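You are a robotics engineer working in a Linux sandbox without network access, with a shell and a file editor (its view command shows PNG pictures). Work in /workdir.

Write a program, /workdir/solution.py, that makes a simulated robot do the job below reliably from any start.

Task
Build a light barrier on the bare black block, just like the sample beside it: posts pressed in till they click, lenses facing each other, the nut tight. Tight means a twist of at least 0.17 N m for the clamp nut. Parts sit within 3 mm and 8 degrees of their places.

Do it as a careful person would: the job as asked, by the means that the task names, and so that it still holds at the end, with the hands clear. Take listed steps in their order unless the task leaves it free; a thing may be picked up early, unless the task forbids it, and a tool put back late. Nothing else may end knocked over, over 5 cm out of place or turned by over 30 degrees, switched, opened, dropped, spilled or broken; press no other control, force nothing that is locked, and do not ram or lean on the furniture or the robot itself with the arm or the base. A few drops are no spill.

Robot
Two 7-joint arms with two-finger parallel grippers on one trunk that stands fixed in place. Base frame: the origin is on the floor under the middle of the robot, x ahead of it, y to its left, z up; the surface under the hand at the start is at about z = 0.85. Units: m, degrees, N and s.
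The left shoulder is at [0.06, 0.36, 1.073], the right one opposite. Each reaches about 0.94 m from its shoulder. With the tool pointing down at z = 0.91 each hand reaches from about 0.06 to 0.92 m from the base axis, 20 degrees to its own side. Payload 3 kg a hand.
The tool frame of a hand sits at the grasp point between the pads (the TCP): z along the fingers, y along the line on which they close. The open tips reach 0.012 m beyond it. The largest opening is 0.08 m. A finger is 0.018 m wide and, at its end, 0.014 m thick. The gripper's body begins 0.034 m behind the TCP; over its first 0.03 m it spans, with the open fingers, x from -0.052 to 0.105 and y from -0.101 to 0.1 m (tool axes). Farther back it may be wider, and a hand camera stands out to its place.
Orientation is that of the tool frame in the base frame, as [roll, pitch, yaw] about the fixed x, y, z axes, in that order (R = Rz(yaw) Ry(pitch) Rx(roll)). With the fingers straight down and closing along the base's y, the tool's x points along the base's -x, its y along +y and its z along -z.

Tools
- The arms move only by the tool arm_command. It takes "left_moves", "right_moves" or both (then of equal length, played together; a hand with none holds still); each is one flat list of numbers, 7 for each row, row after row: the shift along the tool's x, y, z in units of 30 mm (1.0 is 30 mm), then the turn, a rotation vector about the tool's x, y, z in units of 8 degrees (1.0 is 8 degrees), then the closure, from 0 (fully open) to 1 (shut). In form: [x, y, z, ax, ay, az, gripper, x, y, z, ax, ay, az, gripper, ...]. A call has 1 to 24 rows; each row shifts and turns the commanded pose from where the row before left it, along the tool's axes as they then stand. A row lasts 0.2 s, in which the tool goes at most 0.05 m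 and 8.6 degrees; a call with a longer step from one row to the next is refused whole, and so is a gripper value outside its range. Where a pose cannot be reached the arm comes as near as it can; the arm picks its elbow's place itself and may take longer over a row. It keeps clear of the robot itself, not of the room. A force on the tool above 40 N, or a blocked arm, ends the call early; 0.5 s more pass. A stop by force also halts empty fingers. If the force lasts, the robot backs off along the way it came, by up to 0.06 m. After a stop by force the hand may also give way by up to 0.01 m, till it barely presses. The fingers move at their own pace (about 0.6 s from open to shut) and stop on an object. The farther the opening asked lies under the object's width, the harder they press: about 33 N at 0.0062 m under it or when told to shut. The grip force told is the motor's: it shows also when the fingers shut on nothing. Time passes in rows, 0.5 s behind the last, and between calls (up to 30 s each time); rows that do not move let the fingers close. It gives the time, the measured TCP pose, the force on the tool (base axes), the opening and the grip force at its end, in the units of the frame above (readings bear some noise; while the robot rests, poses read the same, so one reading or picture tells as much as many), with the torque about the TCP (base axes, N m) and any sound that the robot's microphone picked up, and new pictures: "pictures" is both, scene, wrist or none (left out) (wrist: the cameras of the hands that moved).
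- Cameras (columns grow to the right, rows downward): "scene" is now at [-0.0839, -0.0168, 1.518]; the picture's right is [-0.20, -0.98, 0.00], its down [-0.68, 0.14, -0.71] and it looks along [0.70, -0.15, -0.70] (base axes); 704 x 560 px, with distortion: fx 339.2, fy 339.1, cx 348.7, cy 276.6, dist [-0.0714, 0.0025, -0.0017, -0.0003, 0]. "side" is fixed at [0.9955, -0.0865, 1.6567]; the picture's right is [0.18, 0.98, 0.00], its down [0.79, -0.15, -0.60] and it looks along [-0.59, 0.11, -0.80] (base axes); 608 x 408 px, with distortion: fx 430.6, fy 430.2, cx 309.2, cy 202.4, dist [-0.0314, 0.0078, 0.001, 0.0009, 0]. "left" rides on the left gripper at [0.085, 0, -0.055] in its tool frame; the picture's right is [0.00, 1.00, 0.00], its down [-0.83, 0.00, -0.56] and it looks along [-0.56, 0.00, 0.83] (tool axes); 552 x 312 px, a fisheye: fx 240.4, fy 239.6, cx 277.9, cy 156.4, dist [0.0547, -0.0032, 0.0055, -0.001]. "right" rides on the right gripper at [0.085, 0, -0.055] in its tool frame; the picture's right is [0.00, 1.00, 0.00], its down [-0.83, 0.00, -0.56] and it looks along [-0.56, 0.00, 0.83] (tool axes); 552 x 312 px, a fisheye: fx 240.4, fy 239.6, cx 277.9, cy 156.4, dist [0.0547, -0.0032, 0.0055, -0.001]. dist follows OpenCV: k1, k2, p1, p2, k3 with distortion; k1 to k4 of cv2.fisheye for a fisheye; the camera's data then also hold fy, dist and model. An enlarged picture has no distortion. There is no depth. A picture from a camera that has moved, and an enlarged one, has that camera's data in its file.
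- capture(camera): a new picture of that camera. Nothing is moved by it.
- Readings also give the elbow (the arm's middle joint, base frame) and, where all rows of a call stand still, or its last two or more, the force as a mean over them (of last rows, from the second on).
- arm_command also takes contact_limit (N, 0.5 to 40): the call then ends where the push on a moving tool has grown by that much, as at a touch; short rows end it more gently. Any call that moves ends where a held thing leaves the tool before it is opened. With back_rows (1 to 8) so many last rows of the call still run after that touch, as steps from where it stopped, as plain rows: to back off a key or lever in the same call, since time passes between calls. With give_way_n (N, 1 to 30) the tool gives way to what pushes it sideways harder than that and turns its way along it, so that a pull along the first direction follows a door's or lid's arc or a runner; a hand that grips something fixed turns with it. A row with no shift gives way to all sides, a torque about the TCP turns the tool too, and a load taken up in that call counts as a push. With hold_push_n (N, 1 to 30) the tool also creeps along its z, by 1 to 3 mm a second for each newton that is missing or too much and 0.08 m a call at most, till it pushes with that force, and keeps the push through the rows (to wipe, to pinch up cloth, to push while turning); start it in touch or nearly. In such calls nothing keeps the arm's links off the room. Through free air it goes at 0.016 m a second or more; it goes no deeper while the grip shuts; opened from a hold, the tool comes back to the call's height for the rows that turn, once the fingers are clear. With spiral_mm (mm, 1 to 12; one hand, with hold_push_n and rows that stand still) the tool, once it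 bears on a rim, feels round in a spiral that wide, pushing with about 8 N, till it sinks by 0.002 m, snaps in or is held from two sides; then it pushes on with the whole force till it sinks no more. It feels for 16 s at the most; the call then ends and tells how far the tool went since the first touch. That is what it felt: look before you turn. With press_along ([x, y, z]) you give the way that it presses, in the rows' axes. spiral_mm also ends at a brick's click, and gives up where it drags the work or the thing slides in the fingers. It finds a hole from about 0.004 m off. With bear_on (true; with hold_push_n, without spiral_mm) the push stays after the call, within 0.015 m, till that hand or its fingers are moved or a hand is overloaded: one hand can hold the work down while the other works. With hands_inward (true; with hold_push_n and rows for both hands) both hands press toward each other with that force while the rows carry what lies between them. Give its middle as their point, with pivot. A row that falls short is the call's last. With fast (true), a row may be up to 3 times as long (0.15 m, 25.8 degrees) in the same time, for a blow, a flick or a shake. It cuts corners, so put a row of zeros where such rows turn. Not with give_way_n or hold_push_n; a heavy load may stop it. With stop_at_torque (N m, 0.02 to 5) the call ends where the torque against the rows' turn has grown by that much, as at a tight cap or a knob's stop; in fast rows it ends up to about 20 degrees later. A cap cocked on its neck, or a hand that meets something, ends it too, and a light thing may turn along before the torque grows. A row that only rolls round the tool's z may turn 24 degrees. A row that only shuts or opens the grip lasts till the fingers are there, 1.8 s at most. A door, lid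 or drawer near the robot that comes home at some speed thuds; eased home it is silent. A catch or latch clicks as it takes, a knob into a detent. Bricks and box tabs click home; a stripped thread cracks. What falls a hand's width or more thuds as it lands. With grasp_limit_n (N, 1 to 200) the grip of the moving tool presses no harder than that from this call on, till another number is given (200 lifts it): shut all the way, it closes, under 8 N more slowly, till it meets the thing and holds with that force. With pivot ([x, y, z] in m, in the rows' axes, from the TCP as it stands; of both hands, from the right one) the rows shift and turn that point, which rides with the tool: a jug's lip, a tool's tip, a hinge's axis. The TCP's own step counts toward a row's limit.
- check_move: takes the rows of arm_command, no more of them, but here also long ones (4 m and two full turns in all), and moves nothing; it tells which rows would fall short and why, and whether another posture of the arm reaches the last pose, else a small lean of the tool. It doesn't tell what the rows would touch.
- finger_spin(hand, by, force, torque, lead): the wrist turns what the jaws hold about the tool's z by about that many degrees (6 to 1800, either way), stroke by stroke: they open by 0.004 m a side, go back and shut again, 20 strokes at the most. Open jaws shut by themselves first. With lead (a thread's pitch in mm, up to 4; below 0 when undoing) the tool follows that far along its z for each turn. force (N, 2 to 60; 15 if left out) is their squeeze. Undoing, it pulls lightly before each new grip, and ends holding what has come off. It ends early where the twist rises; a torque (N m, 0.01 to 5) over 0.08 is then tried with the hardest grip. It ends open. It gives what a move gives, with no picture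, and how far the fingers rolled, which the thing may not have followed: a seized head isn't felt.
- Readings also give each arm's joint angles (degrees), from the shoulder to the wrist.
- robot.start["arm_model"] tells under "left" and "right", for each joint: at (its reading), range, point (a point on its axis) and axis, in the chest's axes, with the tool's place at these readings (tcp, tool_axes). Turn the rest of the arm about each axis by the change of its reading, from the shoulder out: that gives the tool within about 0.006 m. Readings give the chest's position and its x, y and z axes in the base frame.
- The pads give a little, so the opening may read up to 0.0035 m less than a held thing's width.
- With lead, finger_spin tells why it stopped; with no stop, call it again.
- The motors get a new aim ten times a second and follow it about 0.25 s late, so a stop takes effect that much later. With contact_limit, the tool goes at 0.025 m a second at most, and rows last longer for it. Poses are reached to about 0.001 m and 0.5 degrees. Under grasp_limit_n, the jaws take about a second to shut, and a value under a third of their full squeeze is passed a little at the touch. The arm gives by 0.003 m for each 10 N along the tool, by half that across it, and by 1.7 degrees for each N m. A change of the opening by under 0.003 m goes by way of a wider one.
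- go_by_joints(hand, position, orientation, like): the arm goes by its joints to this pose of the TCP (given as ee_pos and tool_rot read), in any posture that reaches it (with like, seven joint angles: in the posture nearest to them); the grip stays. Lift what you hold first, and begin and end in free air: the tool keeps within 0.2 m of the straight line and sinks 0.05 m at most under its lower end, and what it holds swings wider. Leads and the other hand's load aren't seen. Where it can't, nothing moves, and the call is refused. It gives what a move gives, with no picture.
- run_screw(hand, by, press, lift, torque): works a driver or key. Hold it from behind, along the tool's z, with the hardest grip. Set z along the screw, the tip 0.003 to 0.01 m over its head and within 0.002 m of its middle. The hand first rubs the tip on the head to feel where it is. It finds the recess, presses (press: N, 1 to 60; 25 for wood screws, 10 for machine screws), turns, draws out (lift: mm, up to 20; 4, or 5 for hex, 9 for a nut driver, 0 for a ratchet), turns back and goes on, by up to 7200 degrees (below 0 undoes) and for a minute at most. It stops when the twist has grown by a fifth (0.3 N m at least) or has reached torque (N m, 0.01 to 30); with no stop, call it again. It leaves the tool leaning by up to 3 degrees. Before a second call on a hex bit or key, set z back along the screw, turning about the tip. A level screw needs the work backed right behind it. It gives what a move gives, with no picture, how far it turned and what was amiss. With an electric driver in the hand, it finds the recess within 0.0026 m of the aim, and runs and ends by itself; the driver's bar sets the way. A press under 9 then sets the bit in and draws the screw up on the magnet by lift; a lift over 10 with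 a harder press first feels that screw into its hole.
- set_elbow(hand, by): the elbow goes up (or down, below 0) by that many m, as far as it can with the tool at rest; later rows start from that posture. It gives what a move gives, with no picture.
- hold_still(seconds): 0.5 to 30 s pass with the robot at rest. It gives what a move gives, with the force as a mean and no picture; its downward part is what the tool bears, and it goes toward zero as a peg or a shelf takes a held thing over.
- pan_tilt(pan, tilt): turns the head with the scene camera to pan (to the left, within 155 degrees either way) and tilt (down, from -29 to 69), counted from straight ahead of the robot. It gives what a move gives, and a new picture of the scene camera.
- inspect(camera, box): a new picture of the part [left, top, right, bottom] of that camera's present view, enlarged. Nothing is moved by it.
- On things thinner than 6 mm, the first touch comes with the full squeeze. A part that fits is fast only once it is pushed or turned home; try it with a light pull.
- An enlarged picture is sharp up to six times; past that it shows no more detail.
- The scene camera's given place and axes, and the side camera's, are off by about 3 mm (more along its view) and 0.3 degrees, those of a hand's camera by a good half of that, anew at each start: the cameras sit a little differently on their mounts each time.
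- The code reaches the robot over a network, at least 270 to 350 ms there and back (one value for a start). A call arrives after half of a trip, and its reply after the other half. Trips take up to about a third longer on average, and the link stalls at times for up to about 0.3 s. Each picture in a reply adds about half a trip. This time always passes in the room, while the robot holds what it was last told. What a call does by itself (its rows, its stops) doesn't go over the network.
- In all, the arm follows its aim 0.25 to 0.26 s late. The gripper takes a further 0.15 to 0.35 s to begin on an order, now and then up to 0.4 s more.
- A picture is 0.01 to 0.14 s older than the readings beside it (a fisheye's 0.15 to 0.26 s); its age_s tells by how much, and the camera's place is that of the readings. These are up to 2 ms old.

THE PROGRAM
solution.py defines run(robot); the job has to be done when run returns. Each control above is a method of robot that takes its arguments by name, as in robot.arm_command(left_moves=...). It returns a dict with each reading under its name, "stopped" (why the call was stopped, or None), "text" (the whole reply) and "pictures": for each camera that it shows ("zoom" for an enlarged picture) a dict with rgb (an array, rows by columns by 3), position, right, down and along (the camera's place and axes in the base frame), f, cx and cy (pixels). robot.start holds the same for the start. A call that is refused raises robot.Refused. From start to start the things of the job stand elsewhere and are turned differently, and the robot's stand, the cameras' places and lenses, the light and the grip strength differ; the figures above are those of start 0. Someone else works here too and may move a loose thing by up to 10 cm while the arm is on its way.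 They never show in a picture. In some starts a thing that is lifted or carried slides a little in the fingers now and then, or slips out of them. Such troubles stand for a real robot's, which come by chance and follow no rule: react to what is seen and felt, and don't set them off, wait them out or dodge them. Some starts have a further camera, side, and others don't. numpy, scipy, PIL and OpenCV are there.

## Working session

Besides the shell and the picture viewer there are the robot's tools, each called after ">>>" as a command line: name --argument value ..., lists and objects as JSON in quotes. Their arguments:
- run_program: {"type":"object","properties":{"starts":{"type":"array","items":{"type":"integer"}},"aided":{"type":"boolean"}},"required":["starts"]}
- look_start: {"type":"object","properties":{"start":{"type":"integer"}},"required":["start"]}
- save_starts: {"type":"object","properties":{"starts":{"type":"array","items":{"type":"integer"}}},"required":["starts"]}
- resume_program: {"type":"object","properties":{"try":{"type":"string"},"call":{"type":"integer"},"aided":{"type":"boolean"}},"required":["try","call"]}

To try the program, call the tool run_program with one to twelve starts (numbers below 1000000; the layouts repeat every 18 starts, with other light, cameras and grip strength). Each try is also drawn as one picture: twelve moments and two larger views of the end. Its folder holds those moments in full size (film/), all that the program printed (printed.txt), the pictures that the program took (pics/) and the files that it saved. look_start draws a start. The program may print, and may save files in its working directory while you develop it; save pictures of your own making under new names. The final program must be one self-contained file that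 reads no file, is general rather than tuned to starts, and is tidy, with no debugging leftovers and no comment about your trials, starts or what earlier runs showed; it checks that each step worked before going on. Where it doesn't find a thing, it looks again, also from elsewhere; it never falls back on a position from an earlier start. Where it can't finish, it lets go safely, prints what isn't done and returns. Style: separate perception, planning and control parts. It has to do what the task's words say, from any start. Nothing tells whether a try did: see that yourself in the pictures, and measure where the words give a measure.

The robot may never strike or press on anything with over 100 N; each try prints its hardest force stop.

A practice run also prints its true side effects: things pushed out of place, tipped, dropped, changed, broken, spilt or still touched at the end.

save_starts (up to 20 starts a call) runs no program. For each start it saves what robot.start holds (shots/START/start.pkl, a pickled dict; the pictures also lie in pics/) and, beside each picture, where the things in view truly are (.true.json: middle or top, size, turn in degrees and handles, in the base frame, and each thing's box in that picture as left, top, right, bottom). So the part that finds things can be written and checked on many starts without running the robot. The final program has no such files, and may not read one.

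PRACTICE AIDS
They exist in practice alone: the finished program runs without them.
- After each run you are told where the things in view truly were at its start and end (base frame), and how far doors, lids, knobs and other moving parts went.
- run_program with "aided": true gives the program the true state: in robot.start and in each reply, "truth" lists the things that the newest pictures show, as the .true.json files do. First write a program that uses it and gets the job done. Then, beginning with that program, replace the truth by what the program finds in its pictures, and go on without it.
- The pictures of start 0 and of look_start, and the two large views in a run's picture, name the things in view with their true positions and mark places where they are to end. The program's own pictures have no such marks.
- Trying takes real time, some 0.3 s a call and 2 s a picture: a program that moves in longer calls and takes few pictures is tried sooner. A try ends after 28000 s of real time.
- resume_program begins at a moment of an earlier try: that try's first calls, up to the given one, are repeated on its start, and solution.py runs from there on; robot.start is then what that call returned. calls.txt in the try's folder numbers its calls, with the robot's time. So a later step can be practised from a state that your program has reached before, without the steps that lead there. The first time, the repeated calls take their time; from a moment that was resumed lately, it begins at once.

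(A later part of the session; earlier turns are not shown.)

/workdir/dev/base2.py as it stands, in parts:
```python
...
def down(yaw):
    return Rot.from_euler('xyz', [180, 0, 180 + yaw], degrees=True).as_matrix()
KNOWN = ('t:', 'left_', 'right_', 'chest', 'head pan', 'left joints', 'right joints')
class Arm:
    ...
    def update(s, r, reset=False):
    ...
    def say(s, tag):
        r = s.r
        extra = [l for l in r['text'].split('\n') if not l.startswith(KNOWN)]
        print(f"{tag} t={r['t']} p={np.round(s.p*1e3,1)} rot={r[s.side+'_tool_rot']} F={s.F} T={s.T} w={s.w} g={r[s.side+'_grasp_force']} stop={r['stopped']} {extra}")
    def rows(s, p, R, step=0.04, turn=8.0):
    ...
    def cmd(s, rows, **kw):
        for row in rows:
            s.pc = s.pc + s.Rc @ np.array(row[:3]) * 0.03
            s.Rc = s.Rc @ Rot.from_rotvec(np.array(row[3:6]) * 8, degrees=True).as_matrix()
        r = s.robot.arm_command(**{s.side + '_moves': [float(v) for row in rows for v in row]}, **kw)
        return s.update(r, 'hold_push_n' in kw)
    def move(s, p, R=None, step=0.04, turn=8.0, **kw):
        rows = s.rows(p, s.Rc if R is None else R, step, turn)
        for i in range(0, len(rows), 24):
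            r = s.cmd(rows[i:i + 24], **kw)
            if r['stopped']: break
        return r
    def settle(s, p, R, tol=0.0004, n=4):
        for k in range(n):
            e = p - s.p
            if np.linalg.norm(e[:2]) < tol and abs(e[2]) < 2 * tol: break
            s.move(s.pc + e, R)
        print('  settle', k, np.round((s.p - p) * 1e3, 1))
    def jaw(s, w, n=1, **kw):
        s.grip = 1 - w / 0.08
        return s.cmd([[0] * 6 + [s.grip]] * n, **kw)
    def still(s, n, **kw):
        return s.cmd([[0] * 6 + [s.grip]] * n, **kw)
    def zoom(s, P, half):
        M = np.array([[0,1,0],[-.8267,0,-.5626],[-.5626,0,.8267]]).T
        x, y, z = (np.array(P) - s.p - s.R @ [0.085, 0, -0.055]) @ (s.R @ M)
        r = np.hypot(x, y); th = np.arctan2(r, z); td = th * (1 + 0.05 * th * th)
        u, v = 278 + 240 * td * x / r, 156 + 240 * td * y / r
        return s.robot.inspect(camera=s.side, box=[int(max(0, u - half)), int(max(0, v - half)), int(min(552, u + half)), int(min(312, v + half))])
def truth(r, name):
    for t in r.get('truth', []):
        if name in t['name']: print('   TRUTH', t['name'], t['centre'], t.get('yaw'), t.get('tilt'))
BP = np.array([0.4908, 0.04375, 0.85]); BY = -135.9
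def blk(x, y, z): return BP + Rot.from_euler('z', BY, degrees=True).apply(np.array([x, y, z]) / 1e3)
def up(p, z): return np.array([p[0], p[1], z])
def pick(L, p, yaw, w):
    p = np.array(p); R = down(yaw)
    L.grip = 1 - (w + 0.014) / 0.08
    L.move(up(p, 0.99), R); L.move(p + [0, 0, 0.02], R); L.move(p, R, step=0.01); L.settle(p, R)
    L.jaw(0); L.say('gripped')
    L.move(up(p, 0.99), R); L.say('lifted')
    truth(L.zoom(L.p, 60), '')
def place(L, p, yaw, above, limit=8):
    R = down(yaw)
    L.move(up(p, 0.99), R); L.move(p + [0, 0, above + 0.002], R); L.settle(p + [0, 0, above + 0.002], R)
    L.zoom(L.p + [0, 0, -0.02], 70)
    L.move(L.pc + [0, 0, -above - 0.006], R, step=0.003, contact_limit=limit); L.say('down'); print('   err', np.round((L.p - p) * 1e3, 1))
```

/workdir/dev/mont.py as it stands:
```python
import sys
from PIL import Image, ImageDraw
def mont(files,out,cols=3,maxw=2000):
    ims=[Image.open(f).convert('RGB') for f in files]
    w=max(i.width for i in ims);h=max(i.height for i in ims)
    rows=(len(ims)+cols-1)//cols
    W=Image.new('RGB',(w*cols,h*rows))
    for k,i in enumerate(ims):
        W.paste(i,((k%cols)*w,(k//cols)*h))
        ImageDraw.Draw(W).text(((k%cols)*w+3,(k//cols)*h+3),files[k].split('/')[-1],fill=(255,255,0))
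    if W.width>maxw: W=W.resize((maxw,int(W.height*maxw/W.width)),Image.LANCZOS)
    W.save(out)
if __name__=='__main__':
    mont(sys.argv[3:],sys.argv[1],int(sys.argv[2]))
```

```bash
cd /workdir; grep -v "plug\|button\|cable\|holder\|acrylic\|sample\|switch" runs/006_start0/printed.txt | head -60; P=runs/006_start0/pics; python3 dev/mont.py pics/a.png 4 $P/*zoom.png
```

```text
  settle 3 [-0.2  0.6  0.4]
gripped t=11.7 p=[297.   96.8 870.4] rot=[179.9, -0.1, 89.5] F=[ 0.5 -0.7 -0.1] T=[-0.01  0.01  0.01] w=0.0263 g=33.2 stop=None []
lifted t=13.4 p=[297.   97.8 991. ] rot=[-180.0, -0.1, 89.5] F=[ 0.2 -0.3 -0.3] T=[-0.01  0.02  0.02] w=0.0263 g=32.7 stop=None []
   TRUTH barrier block [0.491, 0.044, 0.884] -136.0 0
   TRUTH sender head [0.521, -0.072, 0.86] -3.0 0
   TRUTH receiver head [0.731, -0.104, 0.86] 8.0 0
   TRUTH fibre amplifier [0.297, 0.102, 0.98] -91.0 0
   TRUTH clamp strap [0.351, 0.044, 0.854] -20.0 0
   TRUTH clamp nut [0.453, -0.08, 0.857] -53.0 0
  settle 0 [-0.3 -0.2 -0.7]
down t=20.2 p=[492.7  70.8 898.4] rot=[180.0, 0.0, 44.0] F=[0.  0.  1.6] T=[ 0.01 -0.04  0.01] w=0.0263 g=33.5 stop=stopped in row 5 (left hand): the force on the tool changed by as much as was asked; the commanded pose now lies on the row's line, as far along as the tool got ["stopped in row 5 (left hand): the force on the tool changed by as much as was asked; the commanded pose now lies on the row's line, as far along as the tool got"]
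   err [0.1 0.2 0.4]
open t=21.7 p=[491.6  70.1 898.4] rot=[180.0, 0.0, 44.0] F=[-0.7  0.3 -0.1] T=[0.02 0.02 0.01] w=0.04 g=0.0 stop=None []
   TRUTH fibre amplifier [0.496, 0.074, 0.887] -136.0 0
  settle 3 [ 0.7  0.3 -0.5]
gripped t=36.2 p=[351.   43.9 863. ] rot=[-179.9, 0.1, 160.2] F=[0.  0.4 0. ] T=[ 0.   -0.02 -0.03] w=0.0177 g=33.2 stop=None []
lifted t=37.9 p=[348.6  42.4 988.8] rot=[-179.9, 0.1, 160.2] F=[ 0.4 -0.5 -1. ] T=[0.01 0.01 0.02] w=0.0177 g=32.4 stop=None []
   TRUTH barrier block [0.491, 0.044, 0.884] -136.0 0
   TRUTH sender head [0.521, -0.072, 0.86] -3.0 0
   TRUTH receiver head [0.731, -0.104, 0.86] 8.0 0
   TRUTH fibre amplifier [0.496, 0.074, 0.887] -136.0 0
   TRUTH clamp strap [0.349, 0.043, 0.98] -20.0 0
   TRUTH clamp nut [0.453, -0.08, 0.857] -53.0 0
  settle 1 [-0.2 -0.1 -0.5]
down t=47.0 p=[464.   42.1 929.2] rot=[-179.9, 0.0, 44.1] F=[-0.3  0.1  0.3] T=[ 0.    0.   -0.01] w=0.0177 g=32.7 stop=stopped in row 4 (left hand): the force on the tool changed by as much as was asked; the commanded pose now lies on the row's line, as far along as the tool got ["stopped in row 4 (left hand): the force on the tool changed by as much as was asked; the commanded pose now lies on the row's line, as far along as the tool got"]
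   err [ 0.4 -0.3 20.2]
open t=48.2 p=[464.   42.  929.3] rot=[-179.9, 0.0, 44.1] F=[-0.2  0.9 -0.1] T=[ 0.   -0.01 -0.01] w=0.0314 g=0.1 stop=None []
   TRUTH clamp strap [0.463, 0.043, 0.9] -135.0 0
  settle 3 [ 0.2  0.1 -0.2]
gripped t=61.5 p=[453.2 -80.  864.9] rot=[-180.0, 0.0, 119.8] F=[0.9 0.1 0. ] T=[0.01 0.   0.03] w=0.0 g=26.1 stop=None []
lifted t=63.2 p=[451.9 -80.8 991.7] rot=[179.9, 0.0, 119.8] F=[-0.5  0.3  0.3] T=[ 0.01  0.03 -0.02] w=0.0 g=25.8 stop=None []
   TRUTH barrier block [0.491, 0.044, 0.884] -136.0 0
   TRUTH sender head [0.521, -0.072, 0.86] -3.0 0
   TRUTH receiver head [0.731, -0.104, 0.86] 8.0 0
   TRUTH fibre amplifier [0.496, 0.074, 0.887] -136.0 0
   TRUTH clamp strap [0.463, 0.043, 0.9] -135.0 0
   TRUTH clamp nut [0.401, -0.047, 0.857] -53.0 0
  settle 1 [ 0.  -0.   0.3]
down t=70.0 p=[466.4  45.4 930.1] rot=[-180.0, -0.1, 119.8] F=[ 0.  -0.9 -0.1] T=[0.01 0.   0.01] w=0.0 g=25.3 stop=stopped in row 4 (left hand): the force on the tool changed by as much as was asked; the commanded pose now lies on the row's line, as far along as the tool got ["stopped in row 4 (left hand): the force on the tool changed by as much as was asked; the commanded pose now lies on the row's line, as far along as the tool got"]
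   err [ 0.3  0.6 10.1]
still t=71.5 p=[466.4  45.4 930.1] rot=[-180.0, 0.0, 119.8] F=[-0.3 -0.5 -0.2] T=[ 0.03 -0.01 -0.01] w=0.0 g=25.8 stop=None []
   TRUTH clamp nut [0.401, -0.047, 0.857] -53.0 0
spin t=74.3 p=[465.5  45.7 930.5] rot=[-180.0, 0.0, 119.8] F=[ 0.1  0.7 -0.5] T=[0.02 0.02 0.  ] w=0.0 g=25.5 stop=the jaws are shut, and hold nothing ['fingers rolled: 0.0', 'strokes: 0', 'stopped: the jaws are shut, and hold nothing']
   TRUTH clamp nut [0.401, -0.047, 0.857] -53.0 0
spin t=77.2 p=[465.5  45.7 930.5] rot=[-180.0, 0.0, 119.8] F=[ 0.1  0.1 -1.2] T=[0.   0.   0.04] w=0.0 g=25.6 stop=the jaws are shut, and hold nothing ['fingers rolled: 0.0', 'strokes: 0', 'stopped: the jaws are shut, and hold nothing']
   TRUTH clamp nut [0.401, -0.047, 0.857] -53.0 0
```

View /workdir/pics/a.png

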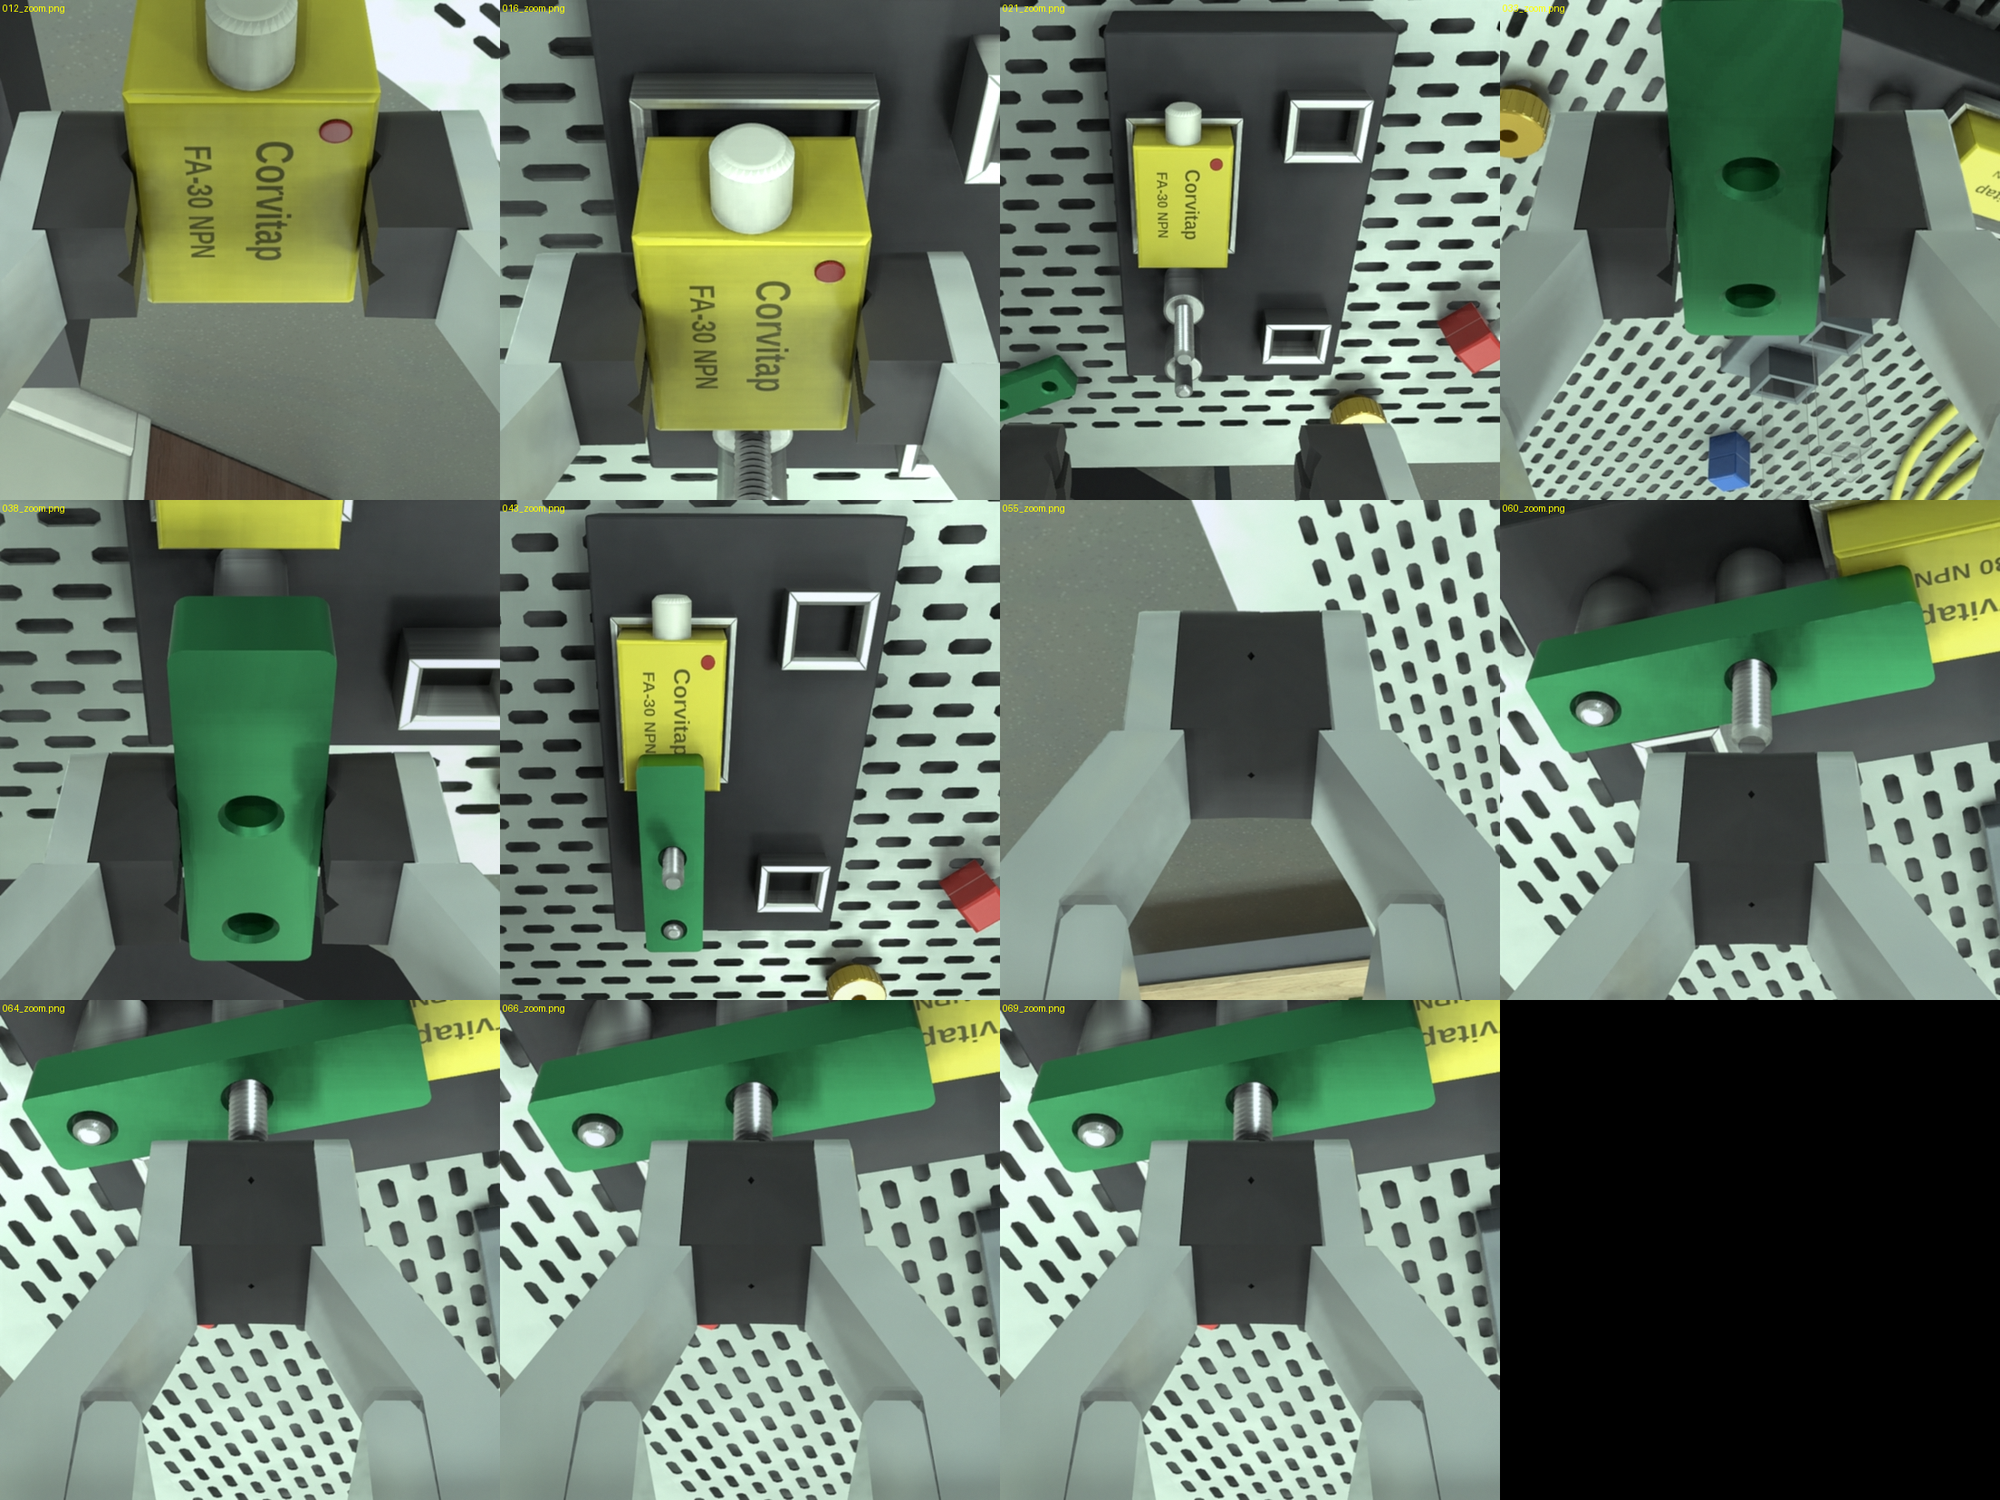

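```bash
cd /workdir; sed -n 26,34p runs/006_start0/calls.txt; python3 - <<'EOF'
s=open('dev/base2.py').read()
s=s.replace("extra = [l for l in r['text'].split('\\n') if not l.startswith(KNOWN)]","extra = [l[:200] for l in r['text'].split('\\n') if not l.startswith(KNOWN)]").replace(" stop={r['stopped']}","")
s=s.replace("    truth(L.zoom(L.p, 60), '')\n","")
open('dev/base2.py','w').write(s)
EOF
cat > dev/ex4.py <<'EOF'
def run(robot):
    L = Arm(robot, 'left'); L.say('start')
    p = blk(20.5, -18, 59)
    L.still(5, hold_push_n=6, spiral_mm=2); L.say('spiral'); print('   err', np.round((L.p - p) * 1e3, 1))
    L.still(10, hold_push_n=6, give_way_n=2); L.say('push'); print('   err', np.round((L.p - p) * 1e3, 1))
    L.jaw(0.032); L.say('open'); L.move(up(L.p, 0.99)); truth(L.zoom(blk(0, 0, 40), 90), 'strap')
    P = np.array([0.453, -0.08, 0.865])
    for z in (0.99, 0.94, 0.90):
        L.move(up(P, z), down(-60)); r = robot.capture(camera='left'); truth(r, 'nut')
        P[:2] = [t for t in r['truth'] if 'nut' in t['name']][0]['centre'][:2]
    pick(L, P, -60, 0.024)
    place(L, blk(17, -18, 70), -60, 0.014, 4)
    L.still(3); L.say('still')
    L.still(5, hold_push_n=4, give_way_n=2); L.say('push')
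    truth(L.zoom(L.p, 70), 'nut')
    for k in range(3):
        L.update(robot.finger_spin(hand='left', by=360, lead=1.0, torque=0.05), True); L.say('spin')
        truth(L.zoom(L.p, 70), 'nut')
EOF
cat dev/base2.py dev/ex4.py > solution.py
```

```text
26 37.9 s arm_command
27 38.5 s inspect
28 42.5 s arm_command
29 43.7 s arm_command
30 44.8 s arm_command
31 45.2 s inspect
32 47.0 s arm_command
33 48.2 s arm_command
34 49.5 s arm_command
```

>>> resume_program --try "006_start0" --call 30 --aided true

```text
start 0: the program ran to its end; ended at 198 s after 37 calls; force stops 0; side effects: none; picture: runs/007_start0/film.png
truly, at the start (base frame, m): barrier block middle [0.491, 0.044, 0.884], turned -136.0 degrees; sender head middle [0.521, -0.072, 0.86], turned -3.0 degrees; receiver head middle [0.731, -0.104, 0.86], turned 8.0 degrees; fibre amplifier middle [0.297, 0.101, 0.859], turned -91.0 degrees; clamp strap middle [0.351, 0.044, 0.854], turned -20.0 degrees; acrylic post middle [0.607, -0.013, 0.888], turned -45.0 degrees; acrylic post middle [0.641, -0.046, 0.888], turned -45.0 degrees; clamp nut middle [0.453, -0.08, 0.857], turned -53.0 degrees; controller power switch middle [0.664, 0.382, 0.973], turned to 18.0 degrees (shut -18.0, open 18.0); zero button middle [0.732, 0.308, 0.959], slid to -0.0 (shut 0.0, open 0.003); bulb test button middle [0.778, 0.262, 0.959], slid to -0.0 (shut 0.0, open 0.003); seat cable plug middle [0.665, 0.266, 0.878], turned -45.0 degrees; gate cable plug middle [0.618, 0.314, 0.878], turned -45.0 degrees; holder cable plug middle [0.713, 0.218, 0.878], turned -45.0 degrees; post holder middle [0.624, -0.03, 0.86], turned -45.0 degrees; sample barrier middle [0.389, 0.215, 0.9], turned -58.0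 degrees
truly, at the end (base frame, m): barrier block middle [0.491, 0.044, 0.884], turned -136.0 degrees; sender head middle [0.521, -0.072, 0.86], turned -3.0 degrees; receiver head middle [0.731, -0.104, 0.86], turned 8.0 degrees; fibre amplifier middle [0.496, 0.074, 0.887], turned -136.0 degrees; clamp strap middle [0.463, 0.043, 0.9], turned -136.0 degrees; acrylic post middle [0.607, -0.013, 0.888], turned -45.0 degrees; acrylic post middle [0.641, -0.046, 0.888], turned -45.0 degrees; clamp nut middle [0.466, 0.045, 0.917], turned -74.0 degrees; post holder middle [0.624, -0.03, 0.86], turned -45.0 degrees; sample barrier middle [0.389, 0.215, 0.9], turned -58.0 degrees; seat cable plug middle [0.665, 0.266, 0.878], turned -45.0 degrees; holder cable plug middle [0.713, 0.218, 0.878], turned -45.0 degrees; gate cable plug middle [0.618, 0.314, 0.878], turned -45.0 degrees; holder sensor cable middle [0.802, 0.025, 0.861]; gate sensor cable middle [0.817, -0.015, 0.857]; zero button middle [0.732, 0.308, 0.959], slid to -0.0 (shut 0.0, open 0.003)
truly, parts that move: controller power switch turns from -18 (shut) to 18 (open) degrees: 18 at the start, 18 to 18 on the way, 18 at the end; zero button slides from 0 (shut) to 3 (open) mm: -0 at the start, -0 to -0 on the way, -0 at the end; bulb test button slides from 0 (shut) to 3 (open) mm: -0 at the start, -0 to -0 on the way, -0 at the end
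-0.03  0.01] w=0.0176 g=32.9 []
spiral t=51.0 p=[463.   42.2 909.2] rot=[179.9, -0.2, 44.1] F=[ 1.1 -0.1 -1. ] T=[ 0.05  0.   -0.01] w=0.0176 g=33.3 ['the left tool went since the first touch: [-0.0008, 0.0, 0.0]', 'stopped in row 5 (left hand): it sank and bears again, or is held from two sides; the commanded pose is now the measured one']
   err [-0.6 -0.2  0.2]
push t=53.9 p=[463.   42.1 909.2] rot=[179.9, -0.2, 44.1] F=[-2.2  2.4  7. ] T=[0.03 0.06 0.  ] w=0.0176 g=32.9 []
   err [-0.6 -0.3  0.2]
open t=55.5 p=[462.9  42.1 909.1] rot=[179.9, -0.2, 44.1] F=[-0.5  0.5 -0.4] T=[0.03 0.01 0.03] w=0.0327 g=0.1 []
   TRUTH clamp strap [0.463, 0.042, 0.9] -136.0 0
   TRUTH clamp nut [0.453, -0.08, 0.857] -53.0 0
   TRUTH clamp nut [0.453, -0.08, 0.857] -53.0 0
   TRUTH clamp nut [0.401, -0.047, 0.857] -53.0 0
  settle 3 [ 0.5 -0.2  0.4]
gripped t=74.7 p=[401.4 -47.3 865.3] rot=[179.8, -0.1, 120.1] F=[-0.2  0.3 -0.2] T=[ 0.01 -0.01  0.03] w=0.023 g=33.3 []
lifted t=76.4 p=[402.  -46.1 986.9] rot=[179.8, -0.1, 120.1] F=[ 0.7 -0.1 -0.5] T=[-0.04  0.01  0.01] w=0.023 g=32.6 []
  settle 3 [-0.1 -0.2 -0.5]
down t=85.8 p=[466.4  44.7 926.2] rot=[180.0, 0.0, 120.0] F=[-0.7  1.1  0.5] T=[ 0.03 -0.01  0.02] w=0.0229 g=33.3 ["stopped in row 5 (left hand): the force on the tool changed by as much as was asked; the commanded pose now lies on the row's line, as far along as the tool got"]
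   err [ 0.3 -0.1  6.2]
still t=87.2 p=[466.4  44.7 926.2] rot=[179.9, 0.0, 120.0] F=[-0.4  0.3 -0.1] T=[ 0.06 -0.04 -0.02] w=0.0229 g=32.5 []
push t=89.1 p=[466.4  44.7 926.2] rot=[179.9, 0.0, 120.0] F=[-0.8  0.6  4.3] T=[ 0.06  0.02 -0.03] w=0.0229 g=33.0 []
   TRUTH clamp nut [0.466, 0.045, 0.918] -52.0 0
spin t=164.8 p=[466.4  45.1 926.2] rot=[179.9, 0.1, 167.5] F=[0.2 0.1 0.6] T=[-0.01  0.01  0.01] w=0.0373 g=0.1 ['fingers rolled: 315.0', 'strokes: 11', 'stopped: the twist at the wrist rose to the torque asked for']
   TRUTH clamp nut [0.466, 0.045, 0.918] 1.0 0
spin t=180.3 p=[466.4  44.9 926.2] rot=[179.8, 0.0, 145.4] F=[ 0.   0.2 -0.3] T=[0.   0.02 0.  ] w=0.0359 g=0.0 ['fingers rolled: 23.0', 'strokes: 2', 'stopped: the twist at the wrist rose to the torque asked for']
   TRUTH clamp nut [0.466, 0.045, 0.918] -21.0 0
spin t=197.0 p=[466.4  45.  926.3] rot=[179.9, 0.0, 152.7] F=[ 0.1 -0.1 -0.5] T=[ 0.02  0.01 -0.02] w=0.0359 g=0.0 ['fingers rolled: 53.0', 'strokes: 2', 'stopped: the twist at the wrist rose to the torque asked for']
   TRUTH clamp nut [0.466, 0.045, 0.917] -74.0 0
```

```bash
cd /workdir; tail -12 runs/007_start0/calls.txt; cat > dev/ex4.py <<'EOF'
def roll(L, deg, step=24, lead=0.0, **kw):
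    n = int(np.ceil(abs(deg) / step))
    return L.cmd([[0, 0, lead * deg / 360 / n / 30, 0, 0, deg / n / 8, L.grip]] * n, **kw)
def run(robot):
    L = Arm(robot, 'left'); L.say('start')
    for k in range(12):
        L.jaw(0.032)
        yaw = (L.r['left_tool_rot'][2] - 180 + 200) % 360 - 200
        roll(L, -(20 - yaw))
        L.jaw(0); L.say('grip')
        r = roll(L, 210, lead=1.0, stop_at_torque=0.1); L.say('turn')
        if r['stopped']: break
    r = robot.capture(camera='left'); truth(r, 'nut'); truth(r, 'block')
    for k in range(14):
        roll(L, 3, step=1); L.still(3); L.say('step')
        if k % 3 == 2: r = robot.capture(camera='left'); truth(r, 'nut'); truth(r, 'block')
EOF
cat dev/base2.py dev/ex4.py > solution.py
```

```text
56 83.4 s arm_command
57 83.8 s inspect
58 85.8 s arm_command
59 87.2 s arm_command
60 89.1 s arm_command
61 89.4 s inspect
62 164.8 s finger_spin
63 165.2 s inspect
64 180.3 s finger_spin
65 180.7 s inspect
66 197.0 s finger_spin
67 197.4 s inspect
```

>>> resume_program --try "007_start0" --call 60 --aided true

```text
start 0: the program ran to its end; ended at 199 s after 65 calls; force stops 0; side effects: bg nut is still touched; picture: runs/008_start0/film.png
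truly, at the start (base frame, m): barrier block middle [0.491, 0.044, 0.884], turned -136.0 degrees; sender head middle [0.521, -0.072, 0.86], turned -3.0 degrees; receiver head middle [0.731, -0.104, 0.86], turned 8.0 degrees; fibre amplifier middle [0.297, 0.101, 0.859], turned -91.0 degrees; clamp strap middle [0.351, 0.044, 0.854], turned -20.0 degrees; acrylic post middle [0.607, -0.013, 0.888], turned -45.0 degrees; acrylic post middle [0.641, -0.046, 0.888], turned -45.0 degrees; clamp nut middle [0.453, -0.08, 0.857], turned -53.0 degrees; controller power switch middle [0.664, 0.382, 0.973], turned to 18.0 degrees (shut -18.0, open 18.0); zero button middle [0.732, 0.308, 0.959], slid to -0.0 (shut 0.0, open 0.003); bulb test button middle [0.778, 0.262, 0.959], slid to -0.0 (shut 0.0, open 0.003); seat cable plug middle [0.665, 0.266, 0.878], turned -45.0 degrees; gate cable plug middle [0.618, 0.314, 0.878], turned -45.0 degrees; holder cable plug middle [0.713, 0.218, 0.878], turned -45.0 degrees; post holder middle [0.624, -0.03, 0.86], turned -45.0 degrees; sample barrier middle [0.389, 0.215, 0.9], turned -58.0 degrees
truly, at the end (base frame, m): barrier block middle [0.49, 0.044, 0.884], turned -137.0 degrees; sender head middle [0.521, -0.072, 0.86], turned -3.0 degrees; receiver head middle [0.731, -0.104, 0.86], turned 8.0 degrees; fibre amplifier middle [0.496, 0.073, 0.887], turned -137.0 degrees; clamp strap middle [0.463, 0.043, 0.9], turned -138.0 degrees; acrylic post middle [0.607, -0.013, 0.888], turned -45.0 degrees; acrylic post middle [0.641, -0.046, 0.888], turned -45.0 degrees; clamp nut middle [0.465, 0.045, 0.914], turned -171.0 degrees; post holder middle [0.624, -0.03, 0.86], turned -45.0 degrees; sample barrier middle [0.389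, 0.215, 0.9], turned -58.0 degrees; seat cable plug middle [0.665, 0.266, 0.878], turned -45.0 degrees; holder cable plug middle [0.713, 0.218, 0.878], turned -45.0 degrees; gate cable plug middle [0.618, 0.314, 0.878], turned -45.0 degrees; holder sensor cable middle [0.802, 0.025, 0.861]; gate sensor cable middle [0.817, -0.015, 0.857]; zero button middle [0.732, 0.308, 0.959], slid to -0.0 (shut 0.0, open 0.003)
truly, parts that move: controller power switch turns from -18 (shut) to 18 (open) degrees: 18 at the start, 18 to 18 on the way, 18 at the end; zero button slides from 0 (shut) to 3 (open) mm: -0 at the start, -0 to -0 on the way, -0 at the end; bulb test button slides from 0 (shut) to 3 (open) mm: -0 at the start, -0 to -0 on the way, -0 at the end
[466.8  44.6 918.3] rot=[180.0, 0.0, -159.4] F=[-0.7  1.8  0.1] T=[-0.01 -0.02 -0.01] w=0.0229 g=32.9 []
turn t=154.8 p=[469.1  43.7 919.5] rot=[-179.9, 0.2, 156.2] F=[3.4 1.3 0.9] T=[ 0.03  0.04 -0.02] w=0.0226 g=33.1 ['stopped in row 4 (left hand): the torque grew by the amount asked; the commanded pose is now the measured one']
   TRUTH clamp nut [0.465, 0.045, 0.914] -129.0 0
   TRUTH barrier block [0.49, 0.044, 0.884] -137.0 0
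step t=158.5 p=[469.   43.4 919.4] rot=[-179.9, 0.2, 152.8] F=[ 3.5 -0.3  0.8] T=[ 0.   -0.08 -0.02] w=0.0226 g=32.7 []
step t=161.4 p=[468.9  43.3 919.4] rot=[-179.9, 0.3, 149.9] F=[ 3.3 -0.8 -0.1] T=[0.02 0.03 0.03] w=0.0226 g=33.0 []
step t=164.3 p=[468.7  43.2 919.2] rot=[-179.9, 0.3, 146.7] F=[ 2.5 -1.1  1.6] T=[-0.02  0.04  0.01] w=0.0226 g=33.0 []
   TRUTH clamp nut [0.465, 0.045, 0.914] -138.0 0
   TRUTH barrier block [0.49, 0.044, 0.884] -137.0 0
step t=167.7 p=[468.6  43.1 919.2] rot=[-179.9, 0.6, 144.1] F=[ 5.8 -1.8  1.3] T=[ 0.05 -0.01 -0.01] w=0.0226 g=33.2 []
step t=170.6 p=[468.5  42.9 919.2] rot=[-179.9, 0.4, 141.0] F=[4.2 0.  1.3] T=[ 0.01  0.   -0.01] w=0.0226 g=33.3 []
step t=173.6 p=[468.3  42.8 919.2] rot=[-179.9, 0.5, 137.9] F=[ 2.7 -2.6  0.2] T=[0.01 0.07 0.  ] w=0.0226 g=33.4 []
   TRUTH clamp nut [0.465, 0.045, 0.914] -147.0 0
   TRUTH barrier block [0.49, 0.044, 0.884] -137.0 0
step t=177.1 p=[468.2  42.4 919.2] rot=[-180.0, 0.3, 134.8] F=[ 3.7 -2.1  1.6] T=[0.01 0.03 0.01] w=0.0226 g=33.4 []
step t=180.1 p=[468.1  42.3 919.2] rot=[180.0, 0.4, 131.9] F=[ 3.4 -3.1  1. ] T=[0.01 0.06 0.02] w=0.0226 g=32.8 []
step t=183.1 p=[467.9  42.2 919.2] rot=[180.0, 0.5, 129.1] F=[ 3.1 -3.1  2.3] T=[0.05 0.07 0.02] w=0.0226 g=33.1 []
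   TRUTH clamp nut [0.465, 0.045, 0.914] -156.0 0
   TRUTH barrier block [0.49, 0.044, 0.884] -137.0 0
step t=186.4 p=[467.8  42.1 919.2] rot=[180.0, 0.4, 125.9] F=[-0.1 -2.9  3. ] T=[ 0.01 -0.04  0.01] w=0.0226 g=33.3 []
step t=189.3 p=[467.5  42.1 919.2] rot=[180.0, 0.6, 122.9] F=[ 2.6 -6.8  1.7] T=[ 0.01  0.06 -0.03] w=0.0226 g=32.6 []
step t=192.3 p=[467.3  42.  919.2] rot=[179.9, 0.5, 120.0] F=[ 2.8 -5.4  1.5] T=[-0.19  0.07  0.07] w=0.0226 g=32.8 []
   TRUTH clamp nut [0.465, 0.045, 0.914] -165.0 0
   TRUTH barrier block [0.49, 0.044, 0.884] -137.0 0
step t=195.7 p=[467.1  41.9 919.2] rot=[179.9, 0.4, 117.0] F=[ 3.5 -5.2  1.4] T=[-0.17  0.11  0.06] w=0.0226 g=32.9 []
step t=198.7 p=[467.   41.7 919.4] rot=[180.0, 0.6, 113.7] F=[ 0.2 -6.3  1.5] T=[0.   0.01 0.03] w=0.0226 g=32.8 []
```

```bash
cd /workdir; cut -c1-170 runs/008_start0/printed.txt | head -32
```

```text
start t=88.0 p=[466.6  44.3 926.1] rot=[-179.9, 0.3, 119.9] F=[-0.8  0.1  2.5] T=[-0.05  0.04 -0.03] w=0.0231 g=32.8 []
grip t=92.6 p=[466.7  45.5 924.6] rot=[179.9, -0.1, -159.6] F=[-1.6  3.1  0.1] T=[0.06 0.04 0.02] w=0.0228 g=32.8 []
turn t=95.2 p=[465.8  45.1 924.3] rot=[-179.9, 0.0, -10.1] F=[-3.   5.   0.5] T=[ 0.01 -0.07  0.01] w=0.0228 g=33.2 []
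grip t=101.4 p=[466.5  45.3 924.2] rot=[179.9, 0.0, -159.2] F=[-0.9  2.7 -0.9] T=[0.06 0.03 0.  ] w=0.0229 g=33.4 []
turn t=104.1 p=[465.8  45.2 923.9] rot=[-180.0, 0.0, -9.8] F=[-4.   2.8  3.3] T=[ 0.   -0.01  0.01] w=0.0229 g=33.4 []
grip t=110.1 p=[466.3  45.2 922.5] rot=[179.9, 0.2, -159.3] F=[-2.   4.5  0.2] T=[0.03 0.02 0.02] w=0.023 g=32.8 []
turn t=112.9 p=[465.8  44.9 922. ] rot=[-179.9, -0.1, -9.9] F=[-4.   1.2 -0.3] T=[ 0.   -0.03  0.02] w=0.023 g=32.9 []
grip t=118.8 p=[466.1  45.1 922.1] rot=[-180.0, 0.2, -159.9] F=[-2.4  3.1  0.4] T=[0.03 0.04 0.04] w=0.0227 g=33.0 []
turn t=121.5 p=[465.8  44.9 921.3] rot=[180.0, 0.1, -10.3] F=[-3.9  3.6  4. ] T=[0.03 0.01 0.05] w=0.0227 g=33.3 []
grip t=127.8 p=[466.2  44.9 921.3] rot=[179.9, 0.0, -159.4] F=[-3.3  3.5  1.4] T=[0.01 0.03 0.  ] w=0.0227 g=33.2 []
turn t=130.4 p=[466.   44.6 920.9] rot=[180.0, -0.1, -9.3] F=[-2.7  4.2  0.1] T=[ 0.03 -0.02  0.04] w=0.0227 g=32.9 []
grip t=136.4 p=[466.4  44.9 920.6] rot=[180.0, 0.1, -160.1] F=[0.7 2.9 0.6] T=[0.02 0.   0.01] w=0.0229 g=33.7 []
turn t=139.0 p=[465.7  44.8 920. ] rot=[180.0, 0.2, -10.4] F=[-2.9  2.4 -0.4] T=[-0.02 -0.02  0.03] w=0.0229 g=32.8 []
grip t=144.7 p=[466.6  44.9 920.6] rot=[180.0, 0.0, -159.8] F=[-1.6  2.2  0.6] T=[0.03 0.   0.01] w=0.0229 g=33.1 []
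turn t=147.3 p=[465.7  44.9 920.1] rot=[180.0, 0.0, -10.0] F=[-4.9  5.3  6. ] T=[0.01 0.02 0.05] w=0.0229 g=33.1 []
grip t=153.3 p=[466.8  44.6 918.3] rot=[180.0, 0.0, -159.4] F=[-0.7  1.8  0.1] T=[-0.01 -0.02 -0.01] w=0.0229 g=32.9 []
turn t=154.8 p=[469.1  43.7 919.5] rot=[-179.9, 0.2, 156.2] F=[3.4 1.3 0.9] T=[ 0.03  0.04 -0.02] w=0.0226 g=33.1 ['stopped in row 4 (left hand): the torque grew by the a
   TRUTH clamp nut [0.465, 0.045, 0.914] -129.0 0
   TRUTH barrier block [0.49, 0.044, 0.884] -137.0 0
step t=158.5 p=[469.   43.4 919.4] rot=[-179.9, 0.2, 152.8] F=[ 3.5 -0.3  0.8] T=[ 0.   -0.08 -0.02] w=0.0226 g=32.7 []
step t=161.4 p=[468.9  43.3 919.4] rot=[-179.9, 0.3, 149.9] F=[ 3.3 -0.8 -0.1] T=[0.02 0.03 0.03] w=0.0226 g=33.0 []
step t=164.3 p=[468.7  43.2 919.2] rot=[-179.9, 0.3, 146.7] F=[ 2.5 -1.1  1.6] T=[-0.02  0.04  0.01] w=0.0226 g=33.0 []
   TRUTH clamp nut [0.465, 0.045, 0.914] -138.0 0
   TRUTH barrier block [0.49, 0.044, 0.884] -137.0 0
step t=167.7 p=[468.6  43.1 919.2] rot=[-179.9, 0.6, 144.1] F=[ 5.8 -1.8  1.3] T=[ 0.05 -0.01 -0.01] w=0.0226 g=33.2 []
step t=170.6 p=[468.5  42.9 919.2] rot=[-179.9, 0.4, 141.0] F=[4.2 0.  1.3] T=[ 0.01  0.   -0.01] w=0.0226 g=33.3 []
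step t=173.6 p=[468.3  42.8 919.2] rot=[-179.9, 0.5, 137.9] F=[ 2.7 -2.6  0.2] T=[0.01 0.07 0.  ] w=0.0226 g=33.4 []
   TRUTH clamp nut [0.465, 0.045, 0.914] -147.0 0
   TRUTH barrier block [0.49, 0.044, 0.884] -137.0 0
step t=177.1 p=[468.2  42.4 919.2] rot=[-180.0, 0.3, 134.8] F=[ 3.7 -2.1  1.6] T=[0.01 0.03 0.01] w=0.0226 g=33.4 []
step t=180.1 p=[468.1  42.3 919.2] rot=[180.0, 0.4, 131.9] F=[ 3.4 -3.1  1. ] T=[0.01 0.06 0.02] w=0.0226 g=32.8 []
step t=183.1 p=[467.9  42.2 919.2] rot=[180.0, 0.5, 129.1] F=[ 3.1 -3.1  2.3] T=[0.05 0.07 0.02] w=0.0226 g=33.1 []
```

```bash
cd /workdir; grep -n " 15[0-5]\.. s" runs/008_start0/calls.txt; cat > dev/ex4.py <<'EOF'
def roll(L, deg, step=24, lead=0.0, **kw):
    n = int(np.ceil(abs(deg) / step))
    return L.cmd([[0, 0, lead * deg / 360 / n / 30, 0, 0, deg / n / 8, L.grip]] * n, **kw)
def get(r, name): return [t for t in r['truth'] if name in t['name']]
def run(robot):
    global BP, BY
    L = Arm(robot, 'left'); L.say('start')
    for k in range(5):
        if k:
            L.jaw(0.032)
            yaw = (L.r['left_tool_rot'][2] - 180 + 200) % 360 - 200
            roll(L, -(20 - yaw))
            L.jaw(0); L.say('grip')
        r = roll(L, 210, step=12, hold_push_n=3, give_way_n=2, stop_at_torque=0.1); L.say('turn')
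        r2 = robot.capture(camera='left'); truth(r2, 'nut'); truth(r2, 'block')
        if r['stopped']: break
    for k in range(8):
        roll(L, 4, step=2); L.still(3); L.say('step')
        if k % 2 == 1: r = robot.capture(camera='left'); truth(r, 'nut'); truth(r, 'block')
        if abs(L.T[2]) > 0.4: break
    L.jaw(0.034); L.move(up(L.p, 0.99)); L.say('up')
    r = robot.capture(camera='left'); truth(r, 'nut'); truth(r, 'block')
    b = get(r, 'block')[0]; BP[:2] = b['centre'][:2]; BY = b['yaw']
    d = np.array([np.cos(np.radians(-45)), np.sin(np.radians(-45)), 0])
    pick(L, np.array([0.6237, -0.030, 0.902]) - 0.024 * d, -45, 0.016); L.zoom(L.p + [0, 0, -0.015], 80)
    p = blk(-40, 22, 28 + 44); R = down(BY)
    L.move(up(p, 0.99), R); L.move(p + [0, 0, 0.012], R); L.settle(p + [0, 0, 0.012], R); L.zoom(L.p + [0, 0, -0.02], 80)
    L.still(5, hold_push_n=6, spiral_mm=2); L.say('spiral'); print('   err', np.round((L.p - p) * 1e3, 1))
    for f in (10, 15, 20, 25):
        L.still(8, hold_push_n=f); L.say('push'); print('   err', np.round((L.p - p) * 1e3, 1))
    L.jaw(0.03); L.move(up(L.p, 0.99)); r = L.zoom(blk(-40, 22, 60), 80); truth(r, 'post')
    pick(L, [0.5169, -0.0718, 0.866], -2.67, 0.016); L.zoom(L.p, 60)
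    p = blk(-40, 22, 80 + 16)
    L.move(up(p, 0.99), R); L.move(p + [0, 0, 0.012], R); L.settle(p + [0, 0, 0.012], R); L.zoom(L.p + [0, 0, -0.02], 80)
    L.still(5, hold_push_n=6, spiral_mm=2); L.say('spiral'); print('   err', np.round((L.p - p) * 1e3, 1))
    for f in (10, 15, 20):
        L.still(8, hold_push_n=f); L.say('push'); print('   err', np.round((L.p - p) * 1e3, 1))
    L.jaw(0.03); L.move(up(L.p, 1.02)); r = L.zoom(blk(-40, 22, 60), 80); truth(r, 'post'); truth(r, 'sender')
    print('.\n' * 1000)
EOF
cat dev/base2.py dev/ex4.py > solution.py
```

```text
90:90 151.9 s arm_command
91:91 153.3 s arm_command
92:92 154.8 s arm_command
93:93 155.2 s capture
```

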